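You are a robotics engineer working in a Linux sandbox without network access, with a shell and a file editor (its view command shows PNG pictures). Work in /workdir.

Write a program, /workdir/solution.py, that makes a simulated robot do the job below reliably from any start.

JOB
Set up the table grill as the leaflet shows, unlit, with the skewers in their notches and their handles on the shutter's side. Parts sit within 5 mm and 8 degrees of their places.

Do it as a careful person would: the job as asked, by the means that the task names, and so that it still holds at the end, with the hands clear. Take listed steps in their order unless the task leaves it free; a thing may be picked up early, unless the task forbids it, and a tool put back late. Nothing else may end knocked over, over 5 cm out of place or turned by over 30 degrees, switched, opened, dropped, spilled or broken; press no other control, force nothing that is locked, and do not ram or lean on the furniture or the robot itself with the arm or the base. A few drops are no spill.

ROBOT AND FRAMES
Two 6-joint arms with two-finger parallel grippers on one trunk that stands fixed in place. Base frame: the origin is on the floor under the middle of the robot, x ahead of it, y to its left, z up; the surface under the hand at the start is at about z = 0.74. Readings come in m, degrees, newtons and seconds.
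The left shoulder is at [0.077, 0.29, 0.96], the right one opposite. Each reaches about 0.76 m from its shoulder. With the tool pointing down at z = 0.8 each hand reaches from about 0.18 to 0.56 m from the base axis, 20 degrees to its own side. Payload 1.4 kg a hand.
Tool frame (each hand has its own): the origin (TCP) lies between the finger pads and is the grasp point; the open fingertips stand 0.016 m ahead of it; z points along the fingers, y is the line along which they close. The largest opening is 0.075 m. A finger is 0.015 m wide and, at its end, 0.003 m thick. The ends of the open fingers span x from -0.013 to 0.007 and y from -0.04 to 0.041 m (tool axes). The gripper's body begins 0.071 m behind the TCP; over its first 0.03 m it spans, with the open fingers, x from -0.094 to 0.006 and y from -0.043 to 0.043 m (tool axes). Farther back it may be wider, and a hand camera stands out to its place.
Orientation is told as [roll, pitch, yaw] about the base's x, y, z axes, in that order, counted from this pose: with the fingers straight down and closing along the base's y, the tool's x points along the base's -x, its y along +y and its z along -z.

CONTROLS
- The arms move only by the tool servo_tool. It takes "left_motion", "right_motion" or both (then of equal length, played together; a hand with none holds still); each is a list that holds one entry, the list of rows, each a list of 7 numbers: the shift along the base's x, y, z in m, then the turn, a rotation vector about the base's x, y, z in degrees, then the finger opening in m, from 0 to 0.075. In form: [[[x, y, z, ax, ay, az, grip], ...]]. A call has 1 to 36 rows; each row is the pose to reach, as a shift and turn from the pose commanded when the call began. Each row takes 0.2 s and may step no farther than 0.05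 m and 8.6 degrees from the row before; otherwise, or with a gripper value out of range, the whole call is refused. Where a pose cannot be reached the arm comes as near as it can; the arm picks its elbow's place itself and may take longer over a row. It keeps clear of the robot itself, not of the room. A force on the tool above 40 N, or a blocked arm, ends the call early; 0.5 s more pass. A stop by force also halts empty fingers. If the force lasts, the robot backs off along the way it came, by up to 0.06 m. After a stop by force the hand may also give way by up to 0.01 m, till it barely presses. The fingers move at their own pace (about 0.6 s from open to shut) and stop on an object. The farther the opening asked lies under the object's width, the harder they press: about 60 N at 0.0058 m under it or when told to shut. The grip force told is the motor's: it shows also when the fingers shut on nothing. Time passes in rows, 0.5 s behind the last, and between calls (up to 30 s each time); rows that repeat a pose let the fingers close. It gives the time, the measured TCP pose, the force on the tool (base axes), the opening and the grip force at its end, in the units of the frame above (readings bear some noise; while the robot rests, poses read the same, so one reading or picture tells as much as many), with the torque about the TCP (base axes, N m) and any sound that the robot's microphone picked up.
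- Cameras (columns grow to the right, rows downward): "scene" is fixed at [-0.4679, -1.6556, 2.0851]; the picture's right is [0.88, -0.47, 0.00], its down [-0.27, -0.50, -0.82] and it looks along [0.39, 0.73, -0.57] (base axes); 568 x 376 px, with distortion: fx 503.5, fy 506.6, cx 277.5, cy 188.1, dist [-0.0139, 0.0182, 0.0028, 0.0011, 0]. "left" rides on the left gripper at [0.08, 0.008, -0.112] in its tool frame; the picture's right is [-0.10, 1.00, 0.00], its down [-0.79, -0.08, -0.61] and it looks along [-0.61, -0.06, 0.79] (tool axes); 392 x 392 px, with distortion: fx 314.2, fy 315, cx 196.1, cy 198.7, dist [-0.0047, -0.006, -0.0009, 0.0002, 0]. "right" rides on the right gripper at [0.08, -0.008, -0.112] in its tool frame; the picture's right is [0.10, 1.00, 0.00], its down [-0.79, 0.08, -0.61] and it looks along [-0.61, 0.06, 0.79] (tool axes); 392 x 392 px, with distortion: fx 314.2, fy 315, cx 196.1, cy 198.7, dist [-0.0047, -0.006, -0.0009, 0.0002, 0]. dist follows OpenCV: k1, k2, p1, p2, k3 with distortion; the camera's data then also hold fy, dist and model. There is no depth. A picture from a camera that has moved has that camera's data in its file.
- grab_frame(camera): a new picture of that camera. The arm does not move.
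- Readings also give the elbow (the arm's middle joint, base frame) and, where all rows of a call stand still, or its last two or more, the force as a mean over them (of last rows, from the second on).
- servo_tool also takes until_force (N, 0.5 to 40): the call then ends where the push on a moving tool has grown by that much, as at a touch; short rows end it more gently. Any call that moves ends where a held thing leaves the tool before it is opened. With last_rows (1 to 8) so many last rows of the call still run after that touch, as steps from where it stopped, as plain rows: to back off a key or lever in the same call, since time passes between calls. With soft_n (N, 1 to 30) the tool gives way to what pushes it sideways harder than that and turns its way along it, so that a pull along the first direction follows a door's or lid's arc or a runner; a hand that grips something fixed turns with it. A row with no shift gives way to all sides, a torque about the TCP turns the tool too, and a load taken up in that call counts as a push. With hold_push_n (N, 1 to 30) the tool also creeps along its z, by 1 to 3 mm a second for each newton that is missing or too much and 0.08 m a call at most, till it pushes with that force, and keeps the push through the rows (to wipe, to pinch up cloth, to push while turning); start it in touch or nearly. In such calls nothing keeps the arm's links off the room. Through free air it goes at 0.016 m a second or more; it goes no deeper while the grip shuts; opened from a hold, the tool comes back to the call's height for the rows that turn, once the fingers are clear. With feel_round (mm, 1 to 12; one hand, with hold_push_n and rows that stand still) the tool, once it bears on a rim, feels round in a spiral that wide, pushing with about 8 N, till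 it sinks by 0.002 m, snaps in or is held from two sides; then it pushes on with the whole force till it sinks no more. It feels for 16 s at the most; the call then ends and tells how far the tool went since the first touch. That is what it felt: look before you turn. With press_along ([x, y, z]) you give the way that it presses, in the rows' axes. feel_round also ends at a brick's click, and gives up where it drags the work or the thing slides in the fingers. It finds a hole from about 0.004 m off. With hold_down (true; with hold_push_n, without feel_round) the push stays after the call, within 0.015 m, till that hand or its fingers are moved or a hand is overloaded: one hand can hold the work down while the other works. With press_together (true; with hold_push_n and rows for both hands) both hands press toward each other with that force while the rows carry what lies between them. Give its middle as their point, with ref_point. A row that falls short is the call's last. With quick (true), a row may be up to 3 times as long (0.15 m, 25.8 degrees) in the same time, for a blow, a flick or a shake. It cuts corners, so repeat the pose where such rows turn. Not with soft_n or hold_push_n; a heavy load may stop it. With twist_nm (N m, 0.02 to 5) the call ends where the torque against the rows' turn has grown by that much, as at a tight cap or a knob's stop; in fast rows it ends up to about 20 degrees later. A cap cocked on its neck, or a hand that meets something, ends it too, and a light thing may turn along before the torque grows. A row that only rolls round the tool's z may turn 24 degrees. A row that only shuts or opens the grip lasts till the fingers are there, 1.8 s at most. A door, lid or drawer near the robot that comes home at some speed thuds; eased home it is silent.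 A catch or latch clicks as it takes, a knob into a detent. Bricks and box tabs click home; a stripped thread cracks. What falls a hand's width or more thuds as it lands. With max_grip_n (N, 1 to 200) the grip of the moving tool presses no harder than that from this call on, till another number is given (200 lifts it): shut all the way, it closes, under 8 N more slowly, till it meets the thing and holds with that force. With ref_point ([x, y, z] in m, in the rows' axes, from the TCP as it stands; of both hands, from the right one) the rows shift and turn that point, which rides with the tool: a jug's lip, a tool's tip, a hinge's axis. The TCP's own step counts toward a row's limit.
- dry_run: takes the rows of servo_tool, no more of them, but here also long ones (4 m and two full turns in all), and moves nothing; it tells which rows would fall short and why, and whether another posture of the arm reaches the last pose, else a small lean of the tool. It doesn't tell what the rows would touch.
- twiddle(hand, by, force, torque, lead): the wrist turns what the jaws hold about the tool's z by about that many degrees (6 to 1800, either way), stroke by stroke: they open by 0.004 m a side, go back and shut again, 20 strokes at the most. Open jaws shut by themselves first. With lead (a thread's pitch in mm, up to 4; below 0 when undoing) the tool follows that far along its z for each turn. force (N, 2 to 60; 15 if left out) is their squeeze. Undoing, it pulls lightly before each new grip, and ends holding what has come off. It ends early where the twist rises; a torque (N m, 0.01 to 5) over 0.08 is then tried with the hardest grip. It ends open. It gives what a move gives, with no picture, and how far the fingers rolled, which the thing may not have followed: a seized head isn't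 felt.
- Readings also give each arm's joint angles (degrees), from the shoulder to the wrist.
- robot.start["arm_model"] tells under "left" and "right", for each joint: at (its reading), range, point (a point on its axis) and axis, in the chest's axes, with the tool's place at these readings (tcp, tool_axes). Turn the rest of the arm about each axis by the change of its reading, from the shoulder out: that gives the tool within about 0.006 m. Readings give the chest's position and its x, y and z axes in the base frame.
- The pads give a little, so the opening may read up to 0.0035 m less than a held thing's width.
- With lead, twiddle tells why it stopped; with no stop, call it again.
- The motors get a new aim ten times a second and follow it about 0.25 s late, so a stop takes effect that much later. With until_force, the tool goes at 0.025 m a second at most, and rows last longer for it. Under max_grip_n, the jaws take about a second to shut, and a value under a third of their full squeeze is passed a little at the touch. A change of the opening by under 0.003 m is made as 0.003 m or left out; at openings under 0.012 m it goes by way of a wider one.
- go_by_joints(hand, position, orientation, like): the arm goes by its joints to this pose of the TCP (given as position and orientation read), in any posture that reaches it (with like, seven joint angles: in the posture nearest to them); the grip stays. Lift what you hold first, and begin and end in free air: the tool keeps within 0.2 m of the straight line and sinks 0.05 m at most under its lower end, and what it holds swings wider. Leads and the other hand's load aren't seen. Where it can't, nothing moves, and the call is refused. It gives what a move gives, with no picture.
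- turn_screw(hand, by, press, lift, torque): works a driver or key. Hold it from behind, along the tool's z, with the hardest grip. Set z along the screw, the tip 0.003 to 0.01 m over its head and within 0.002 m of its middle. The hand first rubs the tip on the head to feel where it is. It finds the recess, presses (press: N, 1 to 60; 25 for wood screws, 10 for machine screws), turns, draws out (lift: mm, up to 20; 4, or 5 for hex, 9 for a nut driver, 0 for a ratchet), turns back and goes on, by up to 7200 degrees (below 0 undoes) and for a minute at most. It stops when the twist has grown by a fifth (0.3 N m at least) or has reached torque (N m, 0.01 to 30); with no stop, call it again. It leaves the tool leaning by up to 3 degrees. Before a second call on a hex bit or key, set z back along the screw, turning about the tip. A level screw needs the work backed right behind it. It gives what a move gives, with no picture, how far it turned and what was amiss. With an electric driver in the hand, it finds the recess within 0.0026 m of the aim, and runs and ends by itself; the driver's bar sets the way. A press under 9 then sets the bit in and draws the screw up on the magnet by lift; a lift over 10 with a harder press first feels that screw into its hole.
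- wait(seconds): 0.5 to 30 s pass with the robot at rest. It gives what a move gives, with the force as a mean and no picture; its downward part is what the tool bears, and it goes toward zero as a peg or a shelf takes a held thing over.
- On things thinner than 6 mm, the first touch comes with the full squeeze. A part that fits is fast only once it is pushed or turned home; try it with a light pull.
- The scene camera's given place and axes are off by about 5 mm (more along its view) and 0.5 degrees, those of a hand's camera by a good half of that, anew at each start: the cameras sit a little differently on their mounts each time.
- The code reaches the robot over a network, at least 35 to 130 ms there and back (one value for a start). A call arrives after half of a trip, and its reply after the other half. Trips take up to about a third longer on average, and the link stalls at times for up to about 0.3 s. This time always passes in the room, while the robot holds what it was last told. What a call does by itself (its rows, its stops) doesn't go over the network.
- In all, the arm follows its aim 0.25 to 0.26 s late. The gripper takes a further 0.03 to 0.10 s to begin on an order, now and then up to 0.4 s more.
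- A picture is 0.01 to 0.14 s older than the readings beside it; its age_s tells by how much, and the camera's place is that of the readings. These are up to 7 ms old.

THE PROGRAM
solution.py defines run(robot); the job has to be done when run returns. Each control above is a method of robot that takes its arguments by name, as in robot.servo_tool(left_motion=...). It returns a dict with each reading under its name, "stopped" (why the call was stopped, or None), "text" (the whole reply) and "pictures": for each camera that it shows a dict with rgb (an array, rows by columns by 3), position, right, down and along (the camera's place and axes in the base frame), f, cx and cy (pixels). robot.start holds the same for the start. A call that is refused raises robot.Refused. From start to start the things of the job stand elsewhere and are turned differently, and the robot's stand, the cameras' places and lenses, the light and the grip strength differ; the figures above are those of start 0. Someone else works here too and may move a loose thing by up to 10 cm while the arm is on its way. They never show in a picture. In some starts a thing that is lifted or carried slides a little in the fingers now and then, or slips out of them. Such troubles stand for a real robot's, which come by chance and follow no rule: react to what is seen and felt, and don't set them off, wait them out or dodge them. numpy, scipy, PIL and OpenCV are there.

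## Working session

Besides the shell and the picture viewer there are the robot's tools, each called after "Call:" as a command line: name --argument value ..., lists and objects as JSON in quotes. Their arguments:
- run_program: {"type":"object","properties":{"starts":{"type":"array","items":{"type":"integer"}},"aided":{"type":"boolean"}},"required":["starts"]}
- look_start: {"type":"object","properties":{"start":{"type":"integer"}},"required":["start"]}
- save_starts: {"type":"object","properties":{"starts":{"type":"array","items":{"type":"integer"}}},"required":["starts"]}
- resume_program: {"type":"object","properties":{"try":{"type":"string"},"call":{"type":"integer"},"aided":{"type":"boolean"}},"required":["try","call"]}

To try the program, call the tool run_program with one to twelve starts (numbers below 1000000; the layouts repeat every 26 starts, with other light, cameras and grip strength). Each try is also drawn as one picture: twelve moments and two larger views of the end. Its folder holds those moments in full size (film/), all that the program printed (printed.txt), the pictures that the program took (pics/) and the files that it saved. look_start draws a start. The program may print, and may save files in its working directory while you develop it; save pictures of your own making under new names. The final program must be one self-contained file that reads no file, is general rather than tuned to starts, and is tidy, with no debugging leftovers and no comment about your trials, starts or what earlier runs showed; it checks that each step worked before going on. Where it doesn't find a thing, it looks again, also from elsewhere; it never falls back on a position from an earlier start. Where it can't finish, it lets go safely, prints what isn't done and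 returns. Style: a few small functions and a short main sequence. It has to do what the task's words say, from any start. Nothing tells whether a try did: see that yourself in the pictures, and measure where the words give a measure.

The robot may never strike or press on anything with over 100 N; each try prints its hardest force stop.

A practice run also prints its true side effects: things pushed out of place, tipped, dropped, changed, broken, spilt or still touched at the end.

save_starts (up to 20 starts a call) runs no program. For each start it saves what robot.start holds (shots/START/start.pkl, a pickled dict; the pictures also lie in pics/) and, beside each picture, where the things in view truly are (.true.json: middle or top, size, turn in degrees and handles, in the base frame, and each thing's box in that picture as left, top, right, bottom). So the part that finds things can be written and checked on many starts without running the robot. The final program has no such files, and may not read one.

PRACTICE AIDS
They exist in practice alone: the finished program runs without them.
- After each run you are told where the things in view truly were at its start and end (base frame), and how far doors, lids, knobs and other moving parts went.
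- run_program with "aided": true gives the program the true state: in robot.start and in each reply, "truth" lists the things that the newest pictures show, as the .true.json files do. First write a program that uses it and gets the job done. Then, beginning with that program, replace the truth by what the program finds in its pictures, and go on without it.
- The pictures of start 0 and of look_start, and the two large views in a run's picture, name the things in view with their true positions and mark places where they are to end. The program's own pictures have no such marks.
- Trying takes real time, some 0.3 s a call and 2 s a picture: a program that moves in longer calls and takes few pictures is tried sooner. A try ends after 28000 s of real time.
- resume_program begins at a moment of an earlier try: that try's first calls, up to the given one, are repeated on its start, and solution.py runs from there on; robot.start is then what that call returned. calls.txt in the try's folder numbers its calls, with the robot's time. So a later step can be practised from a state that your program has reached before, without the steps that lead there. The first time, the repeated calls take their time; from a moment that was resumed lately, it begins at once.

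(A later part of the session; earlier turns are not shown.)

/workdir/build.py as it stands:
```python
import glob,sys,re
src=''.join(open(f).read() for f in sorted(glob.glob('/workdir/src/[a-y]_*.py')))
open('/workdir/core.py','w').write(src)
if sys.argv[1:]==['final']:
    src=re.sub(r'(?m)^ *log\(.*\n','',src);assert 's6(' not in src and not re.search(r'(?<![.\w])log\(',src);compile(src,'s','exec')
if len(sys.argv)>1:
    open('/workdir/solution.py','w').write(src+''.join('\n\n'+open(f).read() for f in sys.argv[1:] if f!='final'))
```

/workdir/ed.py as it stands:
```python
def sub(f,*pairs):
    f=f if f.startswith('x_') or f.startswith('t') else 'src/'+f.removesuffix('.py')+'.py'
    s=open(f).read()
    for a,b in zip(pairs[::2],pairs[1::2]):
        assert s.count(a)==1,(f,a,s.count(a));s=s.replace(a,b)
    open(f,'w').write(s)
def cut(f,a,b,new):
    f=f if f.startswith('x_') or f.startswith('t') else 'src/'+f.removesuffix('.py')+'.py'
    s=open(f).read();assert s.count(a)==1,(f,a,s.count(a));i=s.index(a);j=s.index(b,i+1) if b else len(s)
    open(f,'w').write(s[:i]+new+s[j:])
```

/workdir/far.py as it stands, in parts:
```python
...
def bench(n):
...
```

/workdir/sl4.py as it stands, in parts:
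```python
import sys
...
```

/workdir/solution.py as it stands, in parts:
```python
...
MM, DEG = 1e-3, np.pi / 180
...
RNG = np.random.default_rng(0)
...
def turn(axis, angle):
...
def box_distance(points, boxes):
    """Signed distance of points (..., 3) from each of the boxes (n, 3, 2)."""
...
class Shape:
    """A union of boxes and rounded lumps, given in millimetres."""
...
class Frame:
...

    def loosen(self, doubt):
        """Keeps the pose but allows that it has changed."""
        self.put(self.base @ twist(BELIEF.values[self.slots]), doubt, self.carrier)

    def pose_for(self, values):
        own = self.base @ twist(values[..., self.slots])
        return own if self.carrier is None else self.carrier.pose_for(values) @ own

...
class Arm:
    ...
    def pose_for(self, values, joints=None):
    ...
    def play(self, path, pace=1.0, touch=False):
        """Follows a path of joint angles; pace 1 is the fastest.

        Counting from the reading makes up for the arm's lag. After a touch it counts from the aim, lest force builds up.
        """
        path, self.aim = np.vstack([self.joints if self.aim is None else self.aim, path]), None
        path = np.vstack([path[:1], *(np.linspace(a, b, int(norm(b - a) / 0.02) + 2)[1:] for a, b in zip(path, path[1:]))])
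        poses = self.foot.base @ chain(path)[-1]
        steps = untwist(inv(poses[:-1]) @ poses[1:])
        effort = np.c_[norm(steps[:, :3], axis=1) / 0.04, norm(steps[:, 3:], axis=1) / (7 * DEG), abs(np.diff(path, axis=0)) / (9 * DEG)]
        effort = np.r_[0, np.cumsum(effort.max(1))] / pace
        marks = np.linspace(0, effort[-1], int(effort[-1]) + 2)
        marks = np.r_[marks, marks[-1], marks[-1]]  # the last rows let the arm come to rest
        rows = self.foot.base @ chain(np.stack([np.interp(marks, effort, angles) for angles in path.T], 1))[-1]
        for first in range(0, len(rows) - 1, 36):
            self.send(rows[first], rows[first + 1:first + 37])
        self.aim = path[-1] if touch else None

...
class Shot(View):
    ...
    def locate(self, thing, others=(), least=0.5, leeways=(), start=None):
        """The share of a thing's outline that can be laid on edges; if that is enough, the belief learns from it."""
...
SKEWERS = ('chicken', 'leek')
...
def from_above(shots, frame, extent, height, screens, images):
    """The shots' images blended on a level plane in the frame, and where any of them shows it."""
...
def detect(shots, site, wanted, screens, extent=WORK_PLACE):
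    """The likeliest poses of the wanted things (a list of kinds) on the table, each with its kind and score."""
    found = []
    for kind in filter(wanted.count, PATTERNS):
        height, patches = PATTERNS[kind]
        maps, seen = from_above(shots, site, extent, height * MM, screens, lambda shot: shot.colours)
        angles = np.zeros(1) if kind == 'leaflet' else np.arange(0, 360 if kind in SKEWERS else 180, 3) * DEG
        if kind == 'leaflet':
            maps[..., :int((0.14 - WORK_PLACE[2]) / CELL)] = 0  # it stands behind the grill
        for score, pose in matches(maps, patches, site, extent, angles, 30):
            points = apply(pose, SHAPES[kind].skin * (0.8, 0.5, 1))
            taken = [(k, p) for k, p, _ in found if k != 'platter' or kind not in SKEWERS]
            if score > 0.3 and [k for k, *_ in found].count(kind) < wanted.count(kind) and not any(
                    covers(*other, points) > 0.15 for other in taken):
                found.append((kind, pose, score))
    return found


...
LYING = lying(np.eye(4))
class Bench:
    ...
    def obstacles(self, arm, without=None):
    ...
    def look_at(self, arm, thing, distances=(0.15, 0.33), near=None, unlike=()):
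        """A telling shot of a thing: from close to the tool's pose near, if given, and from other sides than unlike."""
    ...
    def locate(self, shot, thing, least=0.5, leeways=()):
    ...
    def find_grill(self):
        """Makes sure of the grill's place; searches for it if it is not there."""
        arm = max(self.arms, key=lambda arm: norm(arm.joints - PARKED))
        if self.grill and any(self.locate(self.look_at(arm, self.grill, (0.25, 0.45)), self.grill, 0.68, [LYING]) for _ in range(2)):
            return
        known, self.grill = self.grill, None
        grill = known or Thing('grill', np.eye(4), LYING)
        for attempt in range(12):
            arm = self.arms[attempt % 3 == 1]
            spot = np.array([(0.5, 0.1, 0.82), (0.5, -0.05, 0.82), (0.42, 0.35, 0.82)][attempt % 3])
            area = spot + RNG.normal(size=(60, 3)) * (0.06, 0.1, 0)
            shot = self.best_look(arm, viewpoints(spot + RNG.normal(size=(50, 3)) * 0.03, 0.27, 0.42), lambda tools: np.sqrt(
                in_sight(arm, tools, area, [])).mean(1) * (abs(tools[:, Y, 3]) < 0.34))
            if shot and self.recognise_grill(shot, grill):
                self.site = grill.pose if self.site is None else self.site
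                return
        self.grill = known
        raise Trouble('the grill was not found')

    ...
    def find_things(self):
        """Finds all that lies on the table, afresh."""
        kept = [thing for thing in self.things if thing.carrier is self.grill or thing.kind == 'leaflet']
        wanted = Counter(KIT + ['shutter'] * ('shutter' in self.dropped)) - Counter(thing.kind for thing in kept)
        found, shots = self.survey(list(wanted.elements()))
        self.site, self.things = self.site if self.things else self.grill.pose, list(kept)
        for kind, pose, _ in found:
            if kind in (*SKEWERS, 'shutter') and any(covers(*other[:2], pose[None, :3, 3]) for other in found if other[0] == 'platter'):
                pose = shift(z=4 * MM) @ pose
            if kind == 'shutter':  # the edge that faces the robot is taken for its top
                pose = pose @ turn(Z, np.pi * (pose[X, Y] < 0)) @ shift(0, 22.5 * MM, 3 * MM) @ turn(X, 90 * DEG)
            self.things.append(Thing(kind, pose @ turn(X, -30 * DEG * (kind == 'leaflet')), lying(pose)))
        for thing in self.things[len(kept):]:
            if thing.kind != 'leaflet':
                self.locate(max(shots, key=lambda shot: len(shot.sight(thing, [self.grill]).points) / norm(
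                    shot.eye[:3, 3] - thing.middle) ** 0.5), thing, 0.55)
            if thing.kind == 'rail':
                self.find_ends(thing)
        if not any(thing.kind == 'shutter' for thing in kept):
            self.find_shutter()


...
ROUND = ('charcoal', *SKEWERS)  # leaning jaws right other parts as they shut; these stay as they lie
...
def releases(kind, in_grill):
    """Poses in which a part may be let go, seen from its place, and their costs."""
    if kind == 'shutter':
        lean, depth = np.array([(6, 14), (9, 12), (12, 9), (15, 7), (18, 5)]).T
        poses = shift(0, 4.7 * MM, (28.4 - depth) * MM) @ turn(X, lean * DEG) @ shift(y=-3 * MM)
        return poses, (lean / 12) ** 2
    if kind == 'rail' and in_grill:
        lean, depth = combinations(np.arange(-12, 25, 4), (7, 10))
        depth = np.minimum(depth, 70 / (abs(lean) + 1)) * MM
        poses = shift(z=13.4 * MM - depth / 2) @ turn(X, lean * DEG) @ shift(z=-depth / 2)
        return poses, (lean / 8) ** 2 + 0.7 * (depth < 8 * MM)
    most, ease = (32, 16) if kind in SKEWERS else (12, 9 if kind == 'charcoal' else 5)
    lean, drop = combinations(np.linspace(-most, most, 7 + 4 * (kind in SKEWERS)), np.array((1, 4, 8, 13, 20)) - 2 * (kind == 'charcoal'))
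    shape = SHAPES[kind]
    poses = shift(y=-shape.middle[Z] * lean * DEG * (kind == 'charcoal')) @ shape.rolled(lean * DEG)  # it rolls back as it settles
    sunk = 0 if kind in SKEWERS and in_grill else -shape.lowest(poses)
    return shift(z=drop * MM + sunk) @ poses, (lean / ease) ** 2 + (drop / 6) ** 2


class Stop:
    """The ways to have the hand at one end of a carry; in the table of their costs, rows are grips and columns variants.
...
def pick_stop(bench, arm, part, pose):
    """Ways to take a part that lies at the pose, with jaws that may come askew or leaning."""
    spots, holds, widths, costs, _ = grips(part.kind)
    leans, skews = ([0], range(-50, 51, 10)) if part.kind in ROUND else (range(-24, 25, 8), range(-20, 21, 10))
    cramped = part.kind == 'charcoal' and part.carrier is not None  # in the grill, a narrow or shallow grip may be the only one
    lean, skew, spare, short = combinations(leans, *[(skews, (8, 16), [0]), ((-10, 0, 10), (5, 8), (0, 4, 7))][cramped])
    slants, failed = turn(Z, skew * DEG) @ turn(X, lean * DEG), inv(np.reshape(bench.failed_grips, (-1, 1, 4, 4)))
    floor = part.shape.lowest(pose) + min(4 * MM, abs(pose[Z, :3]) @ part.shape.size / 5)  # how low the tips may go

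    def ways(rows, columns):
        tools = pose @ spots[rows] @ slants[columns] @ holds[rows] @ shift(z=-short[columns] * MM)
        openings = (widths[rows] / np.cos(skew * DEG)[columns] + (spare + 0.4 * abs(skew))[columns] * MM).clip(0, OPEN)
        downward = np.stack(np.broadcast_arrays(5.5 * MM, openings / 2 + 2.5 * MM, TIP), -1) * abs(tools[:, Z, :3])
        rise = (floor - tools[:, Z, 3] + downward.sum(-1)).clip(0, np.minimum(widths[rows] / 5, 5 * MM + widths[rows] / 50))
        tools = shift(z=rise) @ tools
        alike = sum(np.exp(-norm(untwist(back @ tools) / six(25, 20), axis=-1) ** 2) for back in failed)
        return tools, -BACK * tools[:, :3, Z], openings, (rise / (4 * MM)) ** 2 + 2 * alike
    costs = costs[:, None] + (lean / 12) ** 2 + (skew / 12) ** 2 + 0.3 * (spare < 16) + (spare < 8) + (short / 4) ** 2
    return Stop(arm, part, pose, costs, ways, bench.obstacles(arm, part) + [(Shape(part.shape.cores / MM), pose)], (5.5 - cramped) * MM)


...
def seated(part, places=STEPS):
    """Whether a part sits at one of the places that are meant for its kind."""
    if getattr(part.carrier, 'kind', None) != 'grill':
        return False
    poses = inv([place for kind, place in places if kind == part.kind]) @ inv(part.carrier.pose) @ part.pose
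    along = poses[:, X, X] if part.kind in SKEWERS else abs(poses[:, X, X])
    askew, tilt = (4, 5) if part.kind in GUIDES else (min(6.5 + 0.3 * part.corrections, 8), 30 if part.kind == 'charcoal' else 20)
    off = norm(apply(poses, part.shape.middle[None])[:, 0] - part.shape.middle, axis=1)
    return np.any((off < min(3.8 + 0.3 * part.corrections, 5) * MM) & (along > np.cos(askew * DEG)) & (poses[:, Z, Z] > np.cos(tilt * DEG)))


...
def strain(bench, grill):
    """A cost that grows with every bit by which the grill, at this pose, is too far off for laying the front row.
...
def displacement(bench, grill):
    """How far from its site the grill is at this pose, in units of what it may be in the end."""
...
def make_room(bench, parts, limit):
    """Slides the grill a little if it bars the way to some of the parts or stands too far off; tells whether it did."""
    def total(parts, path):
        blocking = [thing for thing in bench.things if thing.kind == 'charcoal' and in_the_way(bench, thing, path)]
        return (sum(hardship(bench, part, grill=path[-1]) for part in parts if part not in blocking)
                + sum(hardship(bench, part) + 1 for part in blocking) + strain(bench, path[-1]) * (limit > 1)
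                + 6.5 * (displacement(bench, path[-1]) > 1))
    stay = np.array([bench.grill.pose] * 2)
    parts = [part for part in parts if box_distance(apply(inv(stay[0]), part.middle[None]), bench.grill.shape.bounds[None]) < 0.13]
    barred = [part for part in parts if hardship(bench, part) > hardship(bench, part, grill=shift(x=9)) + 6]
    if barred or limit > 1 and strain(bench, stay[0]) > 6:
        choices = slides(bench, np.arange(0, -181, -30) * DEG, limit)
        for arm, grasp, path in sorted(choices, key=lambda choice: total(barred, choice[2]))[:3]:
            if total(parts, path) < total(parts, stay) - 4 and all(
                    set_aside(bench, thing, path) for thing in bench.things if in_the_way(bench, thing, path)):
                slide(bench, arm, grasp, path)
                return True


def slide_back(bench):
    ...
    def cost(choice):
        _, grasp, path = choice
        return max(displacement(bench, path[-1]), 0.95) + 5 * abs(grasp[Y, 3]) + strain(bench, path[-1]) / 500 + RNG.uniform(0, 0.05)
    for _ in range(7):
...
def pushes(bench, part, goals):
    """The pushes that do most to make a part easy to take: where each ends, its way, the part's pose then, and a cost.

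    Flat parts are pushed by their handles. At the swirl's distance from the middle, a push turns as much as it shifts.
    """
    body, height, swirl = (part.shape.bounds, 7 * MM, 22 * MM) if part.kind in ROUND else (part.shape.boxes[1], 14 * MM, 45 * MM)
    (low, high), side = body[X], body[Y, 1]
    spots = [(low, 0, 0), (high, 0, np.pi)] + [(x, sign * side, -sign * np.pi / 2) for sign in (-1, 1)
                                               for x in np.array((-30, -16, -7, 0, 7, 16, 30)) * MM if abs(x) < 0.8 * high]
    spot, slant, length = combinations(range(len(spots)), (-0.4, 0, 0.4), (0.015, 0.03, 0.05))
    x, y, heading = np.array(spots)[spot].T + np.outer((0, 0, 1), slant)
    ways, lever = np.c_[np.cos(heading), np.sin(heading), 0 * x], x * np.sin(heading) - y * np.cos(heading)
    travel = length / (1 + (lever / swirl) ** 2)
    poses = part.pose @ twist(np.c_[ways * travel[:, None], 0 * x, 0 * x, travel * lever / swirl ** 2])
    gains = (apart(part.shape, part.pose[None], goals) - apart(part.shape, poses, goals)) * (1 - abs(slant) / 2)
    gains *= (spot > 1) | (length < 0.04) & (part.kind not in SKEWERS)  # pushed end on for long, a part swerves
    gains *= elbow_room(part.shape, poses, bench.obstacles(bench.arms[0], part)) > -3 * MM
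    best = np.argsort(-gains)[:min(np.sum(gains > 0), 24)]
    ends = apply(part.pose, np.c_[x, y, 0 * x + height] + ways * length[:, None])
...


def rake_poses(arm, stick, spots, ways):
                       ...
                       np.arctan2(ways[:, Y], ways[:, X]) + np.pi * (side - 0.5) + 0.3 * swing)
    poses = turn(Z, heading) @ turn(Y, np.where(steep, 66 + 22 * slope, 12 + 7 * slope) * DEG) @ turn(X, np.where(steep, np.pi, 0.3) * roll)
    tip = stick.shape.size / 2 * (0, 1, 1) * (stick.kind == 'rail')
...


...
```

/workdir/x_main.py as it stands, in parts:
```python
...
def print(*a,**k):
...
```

```bash
cd /workdir; cat > e47.py <<'EOF'
from ed import *
cut('c_arm',"    def loosen(","    def pose_for(self, values):\n        own","")
sub('e_find',"maps, seen = from_above(shots, site","maps, _ = from_above(shots, site")
sub('c_arm',"effort = np.c_[norm(steps[:, :3], axis=1) / 0.04, norm(steps[:, 3:], axis=1) / (7 * DEG), abs(","effort = np.c_[norm(steps[:, :3], axis=1) / 0.04, norm(steps[:, 3:], axis=1) / (7 * DEG),\n                       abs(")
sub('f_bench',"if self.grill and any(self.locate(self.look_at(arm, self.grill, (0.25, 0.45)), self.grill, 0.68, [LYING]) for","if self.grill and any(self.locate(self.look_at(arm, self.grill, (0.25, 0.45)), self.grill, 0.68, [LYING])\n                              for",
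"for other in found if other[0] == 'platter'):","\n                                                     for other in found if other[0] == 'platter'):")
sub('g_grip',"7 + 4 * (kind in SKEWERS)), np.array","7 + 4 * (kind in SKEWERS)),\n                              np.array",
"    return Stop(arm, part, pose, costs, ways, bench.obstacles(arm, part) + [(Shape(part.shape.cores / MM), pose)], (5.5 - cramped) * MM)",
"    obstacles = bench.obstacles(arm, part) + [(Shape(part.shape.cores / MM), pose)]\n    return Stop(arm, part, pose, costs, ways, obstacles, (5.5 - cramped) * MM)")
sub('h_hand',"    return np.any((off < min(3.8 + 0.3 * part.corrections, 5) * MM) & (along","    near = off < min(3.8 + 0.3 * part.corrections, 5) * MM\n    return np.any(near & (along")
sub('i_slide',"    parts = [part for part in parts if box_distance(","    parts = [part for part in parts\n             if box_distance(",
"        return max(displacement(bench, path[-1]), 0.95) + 5 * abs(grasp[Y, 3]) + strain(bench, path[-1]) / 500 + RNG.uniform(0, 0.05)",
"        left = max(displacement(bench, path[-1]), 0.95)\n        return left + 5 * abs(grasp[Y, 3]) + strain(bench, path[-1]) / 500 + RNG.uniform(0, 0.05)",
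"(part.shape.bounds, 7 * MM, 22 * MM) if part.kind in ROUND else (part.shape.boxes[1], 14 * MM, 45 * MM)","((part.shape.bounds, 7 * MM, 22 * MM) if part.kind in ROUND\n                           else (part.shape.boxes[1], 14 * MM, 45 * MM))",
"    poses = turn(Z, heading) @ turn(Y, np.where(steep, 66 + 22 * slope, 12 + 7 * slope) * DEG) @ turn(X,","    pitch = np.where(steep, 66 + 22 * slope, 12 + 7 * slope) * DEG\n    poses = turn(Z, heading) @ turn(Y, pitch) @ turn(X,")
EOF
PYTHONPATH=. python e47.py; sed -i 's/ *$//' src/*.py; python build.py final; awk 'length>132{print FILENAME":"FNR": "length}' solution.py; cp solution.py /tmp/final_034.py; cp -r src /tmp/src_034; export OMP_NUM_THREADS=1; (timeout 100 python t16.py 19 > /tmp/a.txt 2>&1 & timeout 100 python sl4.py 16 > /tmp/b.txt 2>&1; wait); tail -3 /tmp/a.txt; tail -4 /tmp/b.txt; python -c "import solution"
```

```text
solution.py:1812: 136
solution.py:1875: 135
   SLIDE left (-6.9 -51.8 0.0|0.0 0.0 -16.4) 1.22 strain 10
   SLIDE right (-12.1 -30.5 0.0|0.0 0.0 0.0) 0.76 strain 30
   RAKE leek
   [('leek', 35.0)] 54s
```

```bash
cd /workdir; grep -E "PLACED|inspected" /tmp/fake/log.txt | cut -c1-60 | tail -14; sed -n '1812p;1875p' solution.py
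```

```text
[199] PLACED charcoal (0.0 0.0 0.0|0.0 0.0 180.0) True
[228]   inspected charcoal  err  
[232]   inspected charcoal  err  
[232] PLACED charcoal (0.0 0.0 0.0|0.0 0.0 180.0) True
[260]   inspected rail  err  
[260] PLACED rail (0.0 0.0 0.0|0.0 0.0 0.0) True
[285]   inspected rail  err  
[285] PLACED rail (0.0 0.0 0.0|0.0 0.0 0.0) True
[311]   inspected chicken  err  
[311] PLACED chicken (0.0 0.0 0.0|0.0 0.0 0.0) True
[337]   inspected leek  err  
[337] PLACED leek (0.0 0.0 0.0|0.0 0.0 0.0) True
[363]   inspected chicken  err  
[363] PLACED chicken (0.0 0.0 0.0|0.0 0.0 0.0) True
    poses, rows = shift(0.1 * x - 0.05, 0.33 * y ** 3) @ part.pose @ turn(Z, yaw * np.pi / 2), RNG.choice(np.flatnonzero(plain), len(x))
    for offsets, around, room in ((backs + (RUN_UP - 3 * MM) * ways, [(part.shape, part.pose)], 0), (backs, stop.obstacles, 4 * MM), *(
```

Call:
run_program --starts '[65488,81408,75604,12194]' --aided false

```text
start 65488: the program ran to its end; ended at 973 s after 507 calls; force stops 0; side effects: none; picture: runs/034_start65488/film.png
truly, at the start (base frame, m): ash pan middle [0.59, -0.315, 0.752], turned 101.0 degrees; fire grate middle [0.278, -0.232, 0.752], turned -1.0 degrees; fire grate middle [0.433, -0.255, 0.752], turned -26.0 degrees; charcoal stick middle [0.27, -0.348, 0.751], turned -177.0 degrees; charcoal stick middle [0.406, -0.388, 0.751], turned 10.0 degrees; charcoal stick middle [0.353, 0.045, 0.751], turned -93.0 degrees; charcoal stick middle [0.343, -0.082, 0.751], turned -107.0 degrees; vent shutter middle [0.244, 0.185, 0.766], turned -101.0 degrees; skewer rail middle [0.254, -0.036, 0.752], turned -88.0 degrees; skewer rail middle [0.296, -0.038, 0.752], turned -90.0 degrees; chicken skewer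 middle [0.328, 0.212, 0.754], turned -1.0 degrees; leek skewer middle [0.472, 0.209, 0.754], turned -1.0 degrees; chicken skewer middle [0.376, 0.211, 0.754], turned -1.0 degrees; leek skewer middle [0.631, 0.233, 0.75], turned 0.0 degrees; chicken skewer middle [0.424, 0.21, 0.754], turned -1.0 degrees; shutter holder middle [0.244, 0.185, 0.748], turned -101.0 degrees
truly, at the end (base frame, m): fire grate middle [0.467, -0.094, 0.798], turned 90.0 degrees; fire grate middle [0.467, 0.019, 0.798], turned 90.0 degrees; charcoal stick middle [0.488, -0.095, 0.803], turned -86.0 degrees; charcoal stick middle [0.442, -0.093, 0.803], turned 90.0 degrees; charcoal stick middle [0.493, 0.019, 0.803], turned -93.0 degrees; vent shutter middle [0.396, -0.037, 0.779], turned 90.0 degrees; skewer rail middle [0.423, -0.038, 0.839], turned -90.0 degrees; skewer rail middle [0.51, -0.036, 0.839], turned -90.0 degrees; chicken skewer middle [0.45, 0.051, 0.846], turned -90.0 degrees; leek skewer middle [0.451, 0.007, 0.846], turned -90.0 degrees; chicken skewer middle [0.449, -0.037, 0.846], turned -89.0 degrees; leek skewer middle [0.45, -0.081, 0.846], turned -89.0 degrees; chicken skewer middle [0.451, -0.125, 0.846], turned -89.0 degrees; skewer platter middle [0.424, 0.209, 0.744], turned -91.0 degrees; drilled slat middle [0.256, -0.529, 0.75], turned 0.0 degrees; drilled slat middle [0.312, -0.529, 0.75], turned 0.0 degrees
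Setback: the grate is not where it was
The grill is set up.

start 81408: the program ran to its end; ended at 975 s after 486 calls; force stops 0; side effects: none; picture: runs/034_start81408/film.png
truly, at the start (base frame, m): ash pan middle [0.57, -0.198, 0.752], turned 89.0 degrees; fire grate middle [0.281, -0.158, 0.752], turned 114.0 degrees; fire grate middle [0.428, -0.162, 0.752], turned -86.0 degrees; charcoal stick middle [0.279, -0.29, 0.751], turned -2.0 degrees; charcoal stick middle [0.397, -0.278, 0.751], turned 24.0 degrees; charcoal stick middle [0.36, 0.121, 0.751], turned -90.0 degrees; charcoal stick middle [0.351, 0.018, 0.751], turned -90.0 degrees; vent shutter middle [0.268, 0.321, 0.766], turned -106.0 degrees; skewer rail middle [0.268, 0.057, 0.752], turned -88.0 degrees; skewer rail middle [0.317, 0.065, 0.752], turned -90.0 degrees; chicken skewer middle [0.369, 0.372, 0.754], turned -13.0 degrees; leek skewer middle [0.51, 0.341, 0.754], turned -13.0 degrees; chicken skewer middle [0.416, 0.362, 0.754], turned -13.0 degrees; leek skewer middle [0.605, 0.169, 0.75], turned -15.0 degrees; chicken skewer middle [0.463, 0.351, 0.754], turned -13.0 degrees; clay table grill middle [0.461, 0.062, 0.79], turned -90.0 degrees
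truly, at the end (base frame, m): ash pan middle [0.467, 0.063, 0.772], turned 90.0 degrees; fire grate middle [0.467, 0.121, 0.798], turned 90.0 degrees; fire grate middle [0.467, 0.005, 0.798], turned -90.0 degrees; charcoal stick middle [0.444, 0.007, 0.803], turned -91.0 degrees; charcoal stick middle [0.489, 0.005, 0.803], turned 91.0 degrees; charcoal stick middle [0.49, 0.12, 0.803], turned -90.0 degrees; vent shutter middle [0.396, 0.063, 0.779], turned 90.0 degrees; skewer rail middle [0.424, 0.061, 0.839], turned -90.0 degrees; skewer rail middle [0.51, 0.063, 0.839], turned 90.0 degrees; chicken skewer middle [0.45, 0.149, 0.846], turned -88.0 degrees; leek skewer middle [0.449, 0.106, 0.846], turned -90.0 degrees; chicken skewer middle [0.449, -0.026, 0.846], turned -89.0 degrees; leek skewer middle [0.45, 0.018, 0.846], turned -90.0 degrees; chicken skewer middle [0.45, 0.062, 0.846], turned -90.0 degrees; shutter holder middle [0.268, 0.321, 0.748], turned -106.0 degrees; drilled slat middle [0.256, -0.429, 0.75], turned 0.0 degrees
The grill is set up.

start 75604: the program ran to its end; ended at 1488 s after 707 calls; force stops 0; side effects: none; picture: runs/034_start75604/film.png
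truly, at the start (base frame, m): ash pan middle [0.707, 0.252, 0.752], turned 151.0 degrees; fire grate middle [0.443, 0.086, 0.752], turned -67.0 degrees; fire grate middle [0.565, 0.175, 0.752], turned -73.0 degrees; charcoal stick middle [0.525, -0.014, 0.751], turned 101.0 degrees; charcoal stick middle [0.638, 0.082, 0.751], turned 65.0 degrees; charcoal stick middle [0.297, 0.346, 0.751], turned -35.0 degrees; charcoal stick middle [0.438, 0.542, 0.751], turned -150.0 degrees; vent shutter middle [0.104, 0.458, 0.766], turned -34.0 degrees; skewer rail middle [0.256, 0.242, 0.752], turned 143.0 degrees; skewer rail middle [0.307, 0.253, 0.752], turned -45.0 degrees; chicken skewer middle [0.179, 0.526, 0.754], turned 41.0 degrees; leek skewer middle [0.288, 0.62, 0.754], turned 41.0 degrees; chicken skewer middle [0.215, 0.557, 0.754], turned 41.0 degrees; leek skewer middle [0.31, 0.688, 0.754], turned 42.0 degrees; chicken skewer middle [0.251, 0.589, 0.754], turned 41.0 degrees; shutter holder middle [0.104, 0.458, 0.748], turned -34.0 degrees
truly, at the end (base frame, m): ash pan middle [0.426, 0.373, 0.772], turned -45.0 degrees; fire grate middle [0.387, 0.416, 0.798], turned -45.0 degrees; fire grate middle [0.466, 0.337, 0.798], turned 135.0 degrees; charcoal stick middle [0.371, 0.396, 0.803], turned 135.0 degrees; charcoal stick middle [0.449, 0.317, 0.803], turned -45.0 degrees; charcoal stick middle [0.484, 0.354, 0.803], turned -44.0 degrees; vent shutter middle [0.377, 0.325, 0.779], turned 135.0 degrees; skewer rail middle [0.398, 0.342, 0.839], turned 135.0 degrees; skewer rail middle [0.459, 0.403, 0.839], turned -45.0 degrees; chicken skewer middle [0.478, 0.299, 0.846], turned -45.0 degrees; leek skewer middle [0.386, 0.393, 0.846], turned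 -45.0 degrees; chicken skewer middle [0.416, 0.361, 0.846], turned -45.0 degrees; leek skewer middle [0.447, 0.33, 0.846], turned -45.0 degrees; chicken skewer middle [0.354, 0.423, 0.846], turned -45.0 degrees; clay table grill middle [0.423, 0.37, 0.79], turned -45.0 degrees; shutter holder middle [0.103, 0.456, 0.748], turned -34.0 degrees
Setback: stopped in row 4 (left hand): the held thing left the tool; the commanded pose is now the measured one
Setback: the pan lies awkwardly in the hand
Setback: the charcoal is not where it was
Setback: stopped in row 3 (left hand): the held thing left the tool; the commanded pose is now the measured one
The grill is set up.

start 12194: the program ran to its end; ended at 1003 s after 503 calls; force stops 0; side effects: none; picture: runs/034_start12194/film.png
truly, at the start (base frame, m): ash pan middle [0.569, -0.258, 0.752], turned -84.0 degrees; fire grate middle [0.273, -0.205, 0.752], turned 126.0 degrees; fire grate middle [0.419, -0.193, 0.752], turned -92.0 degrees; charcoal stick middle [0.293, -0.326, 0.751], turned -14.0 degrees; charcoal stick middle [0.45, -0.354, 0.751], turned 6.0 degrees; charcoal stick middle [0.592, -0.063, 0.751], turned 124.0 degrees; charcoal stick middle [0.342, 0.009, 0.751], turned -69.0 degrees; vent shutter middle [0.251, 0.286, 0.766], turned -91.0 degrees; skewer rail middle [0.249, 0.02, 0.752], turned 96.0 degrees; skewer rail middle [0.296, 0.013, 0.752], turned -90.0 degrees; chicken skewer middle [0.335, 0.241, 0.754], turned 176.0 degrees; leek skewer middle [0.484, 0.275, 0.754], turned 0.0 degrees; chicken skewer middle [0.448, 0.44, 0.75], turned -70.0 degrees; leek skewer middle [0.532, 0.275, 0.754], turned 0.0 degrees; chicken skewer middle [0.606, 0.209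, 0.75], turned 170.0 degrees; clay table grill middle [0.461, 0.013, 0.79], turned -90.0 degrees
truly, at the end (base frame, m): ash pan middle [0.467, 0.011, 0.772], turned 90.0 degrees; fire grate middle [0.467, -0.045, 0.798], turned -90.0 degrees; charcoal stick middle [0.489, -0.044, 0.803], turned 90.0 degrees; skewer rail middle [0.423, 0.012, 0.839], turned 90.0 degrees; skewer rail middle [0.509, 0.013, 0.839], turned -90.0 degrees; chicken skewer middle [0.449, 0.1, 0.846], turned -90.0 degrees; leek skewer middle [0.448, 0.057, 0.846], turned -90.0 degrees; chicken skewer middle [0.447, -0.075, 0.846], turned -90.0 degrees; leek skewer middle [0.449, -0.031, 0.846], turned -90.0 degrees; chicken skewer middle [0.449, 0.013, 0.846], turned -90.0 degrees; shutter holder middle [0.251, 0.286, 0.748], turned -91.0 degrees; drilled slat middle [0.256, -0.479, 0.75], turned 0.0 degrees; drilled slat middle [0.312, -0.479, 0.75], turned 0.0 degrees; skewer platter middle [0.436, 0.275, 0.744], turned -90.0 degrees; drilled slat middle [0.368, -0.479, 0.75], turned 0.0 degrees; drilled slat middle [0.424, -0.479, 0.75], turned 0.0 degrees
The grill is set up.
```

```bash
cd /workdir; cmp solution.py /tmp/final_034.py && cmp solution.py runs/034_start12194/solution.py && echo same; python - <<'EOF'
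from PIL import Image
im=Image.open('runs/034_start12194/film.png');print(im.size)
EOF
ls runs/034_start12194/film; grep -nE "^\s*#|  # " solution.py | grep -v -- "-----" | cut -c1-170
```

```text
same
(1280, 1000)
00_0s.png
01_42s.png
02_67s.png
03_121s.png
04_156s.png
05_222s.png
06_278s.png
07_410s.png
08_528s.png
09_744s.png
10_879s.png
11_1003s.png
34:SETBACKS = Trouble, ValueError  # the latter: a fit or a plan with nothing to go by
189:# Each shape stands on z = 0 with its length along x. The grill's shutter side is -y; a skewer's handle is at -x.
216:    # Where the hands never go, seen from the grill: its work place ends there.
218:    # Where things may be that have not been found yet, seen from the grill and from the robot.
253:DOWN = turn(Y, np.pi)  # the tool pointing straight down, its camera on the robot's side
259:SIGHT_LINE = unit(np.array([-0.08, 0, 0.123]))  # from the camera to the pads, in the tool's frame
260:# Cross-sections of a finger: z, x from, x to, and y from, y to as counted from the pad.
347:# Charcoal is as dark as the grates, but it darkens towards its contour and hides their slots. What speaks for it, every
348:# 1.5 mm from well inside the contour to just outside: a rise in brightness, an edge along it, and an edge across it.
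378:        warm = warm - (cv2.medianBlur(np.uint8(warm.clip(0, 0.3) * 255), 101) / 255) * (warm / 0.1).clip(0, 1)  # shade is warmer
415:        # A lump's contour may be some pixels off; points that run in a rare direction have more votes.
596:OFFSETS = np.array([1, 1.5, 1.5, 3, 3, 3]) * DEG  # how far the joints may be from their readings
597:DRIFT = six(0.8, 0.2)  # the part of the tool's error that changes from place to place
598:LEAST_BEND = 21.5 * DEG  # a straighter elbow makes the force reading run wild
659:        marks = np.r_[marks, marks[-1], marks[-1]]  # the last rows let the arm come to rest
829:WORK_PLACE = (-0.48, 0.42, -0.268, 0.32)  # x from, x to, y from, y to, seen from where the grill is first found
831:# What each kind looks like from above: its height, and patches (colour, weight, x from, x to, y from, y to).
853:    'shutter': (6, patch(RED, 56, 45)),  # lying flat
911:            maps[..., :int((0.14 - WORK_PLACE[2]) / CELL)] = 0  # it stands behind the grill
932:# How closely each kind comes to rest at its place.
1147:            if kind == 'shutter':  # the edge that faces the robot is taken for its top
1162:PAD = np.array([0.5, 0, 11]) * MM  # the spot on the fingers that is set on the part
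1163:# For each kind its grips: places along the part, height, roll and turn of the jaws, width between them, and a cost.
1164:# The dearest are those for a part that has fallen over or is far away, and for a rail that serves as a rake.
1175:ROUND = ('charcoal', *SKEWERS)  # leaning jaws right other parts as they shut; these stay as they lie
1176:NEVER = 50  # the cost of what is not to be tried
1177:BACK = 0.06  # how far before the grip the hand stops to look
1211:    poses = shift(y=-shape.middle[Z] * lean * DEG * (kind == 'charcoal')) @ shape.rolled(lean * DEG)  # it rolls back as it settles
1254:    cramped = part.kind == 'charcoal' and part.carrier is not None  # in the grill, a narrow or shallow grip may be the only one
1257:    floor = part.shape.lowest(pose) + min(4 * MM, abs(pose[Z, :3]) @ part.shape.size / 5)  # how low the tips may go
1288:    if part is arm.held and part.kind in ROUND:  # it may have swivelled between the pads
1315:# The leaflet's steps: each part's kind and its place, seen from the grill.
1321:# How a part is fed into its guides, one corner first: the height of their mouth and how deep the corner dips; then,
1322:# along x and y, the part's slant, how far it first keeps off the low side, and how far it is then pressed towards it.
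1329:ASTRAY = six(4, 4), six(10, 10)  # how far a part may lie from where it was put
1330:TUMBLED = six((7, 7, 6), (0, 10, 15))  # the same for charcoal that may lie on top of something
1331:SQUEEZE = {'chicken': 10, 'leek': 10, 'charcoal': 30}  # newtons; the other parts bear the full grip
1596:              and norm(other.middle - part.middle) < 0.06]  # it lies on the same grate, and may have been shifted
1666:# Where the grill's walls may be pinched: along the front and at the ends.
1669:LEAD = 30 * MM  # how far the arm's aim must run ahead to drag the grill
1670:FOOTING = 90 * MM  # how far from its middle the grill's weight rests, which tells how it turns as it is dragged
1741:        lag[Z] = max(lag[Z] + 0.7 * MM * (arm.force[Z] - 2), 0)  # a hand that bears down adds to the friction
1841:    gains *= (spot > 1) | (length < 0.04) & (part.kind not in SKEWERS)  # pushed end on for long, a part swerves
1969:            return  # the rake came out of the grill, and goes back first
```

View /workdir/runs/034_start12194/film.png

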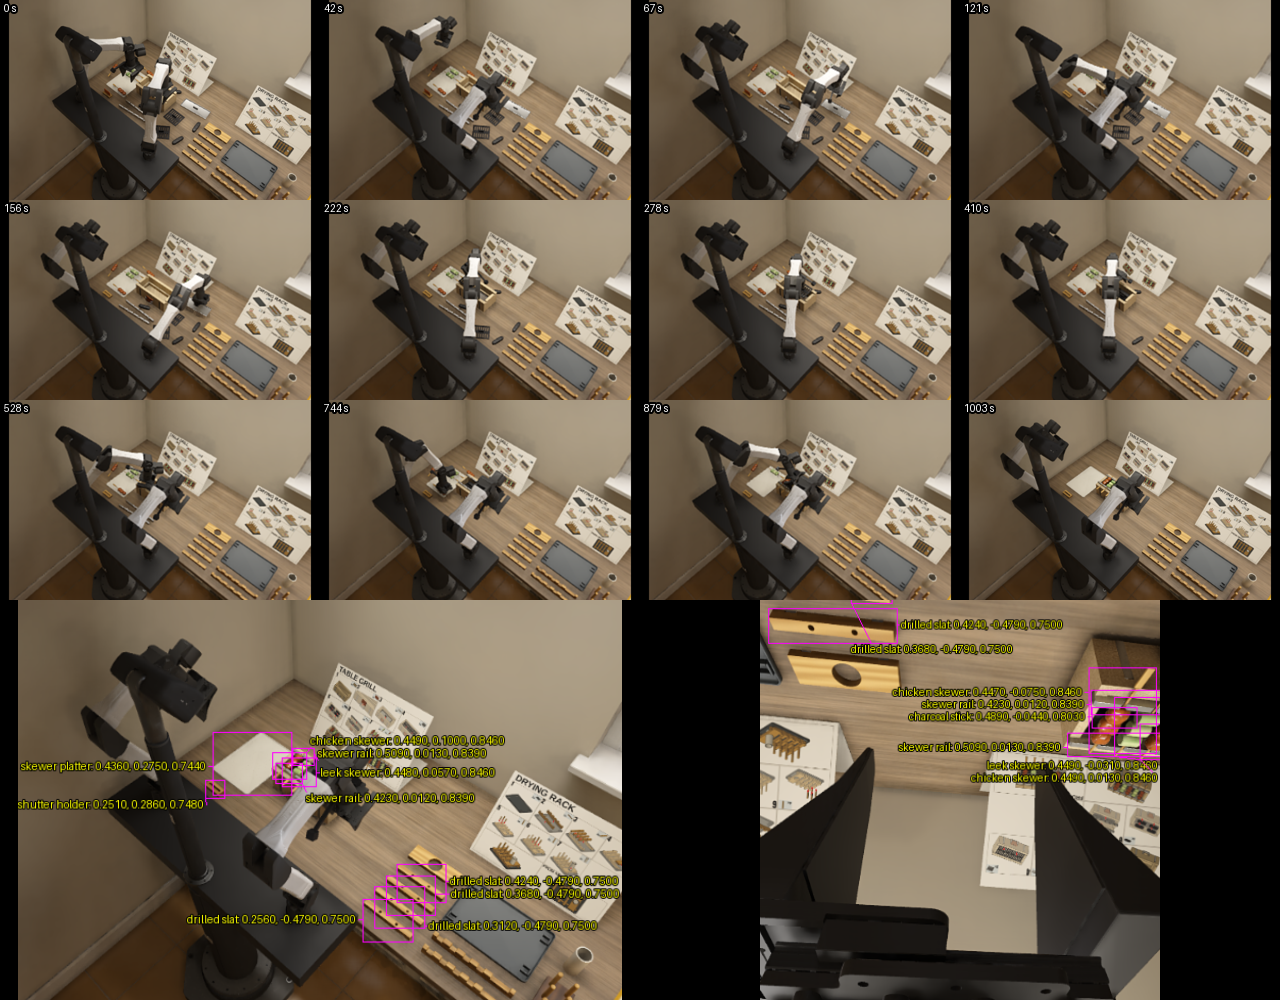

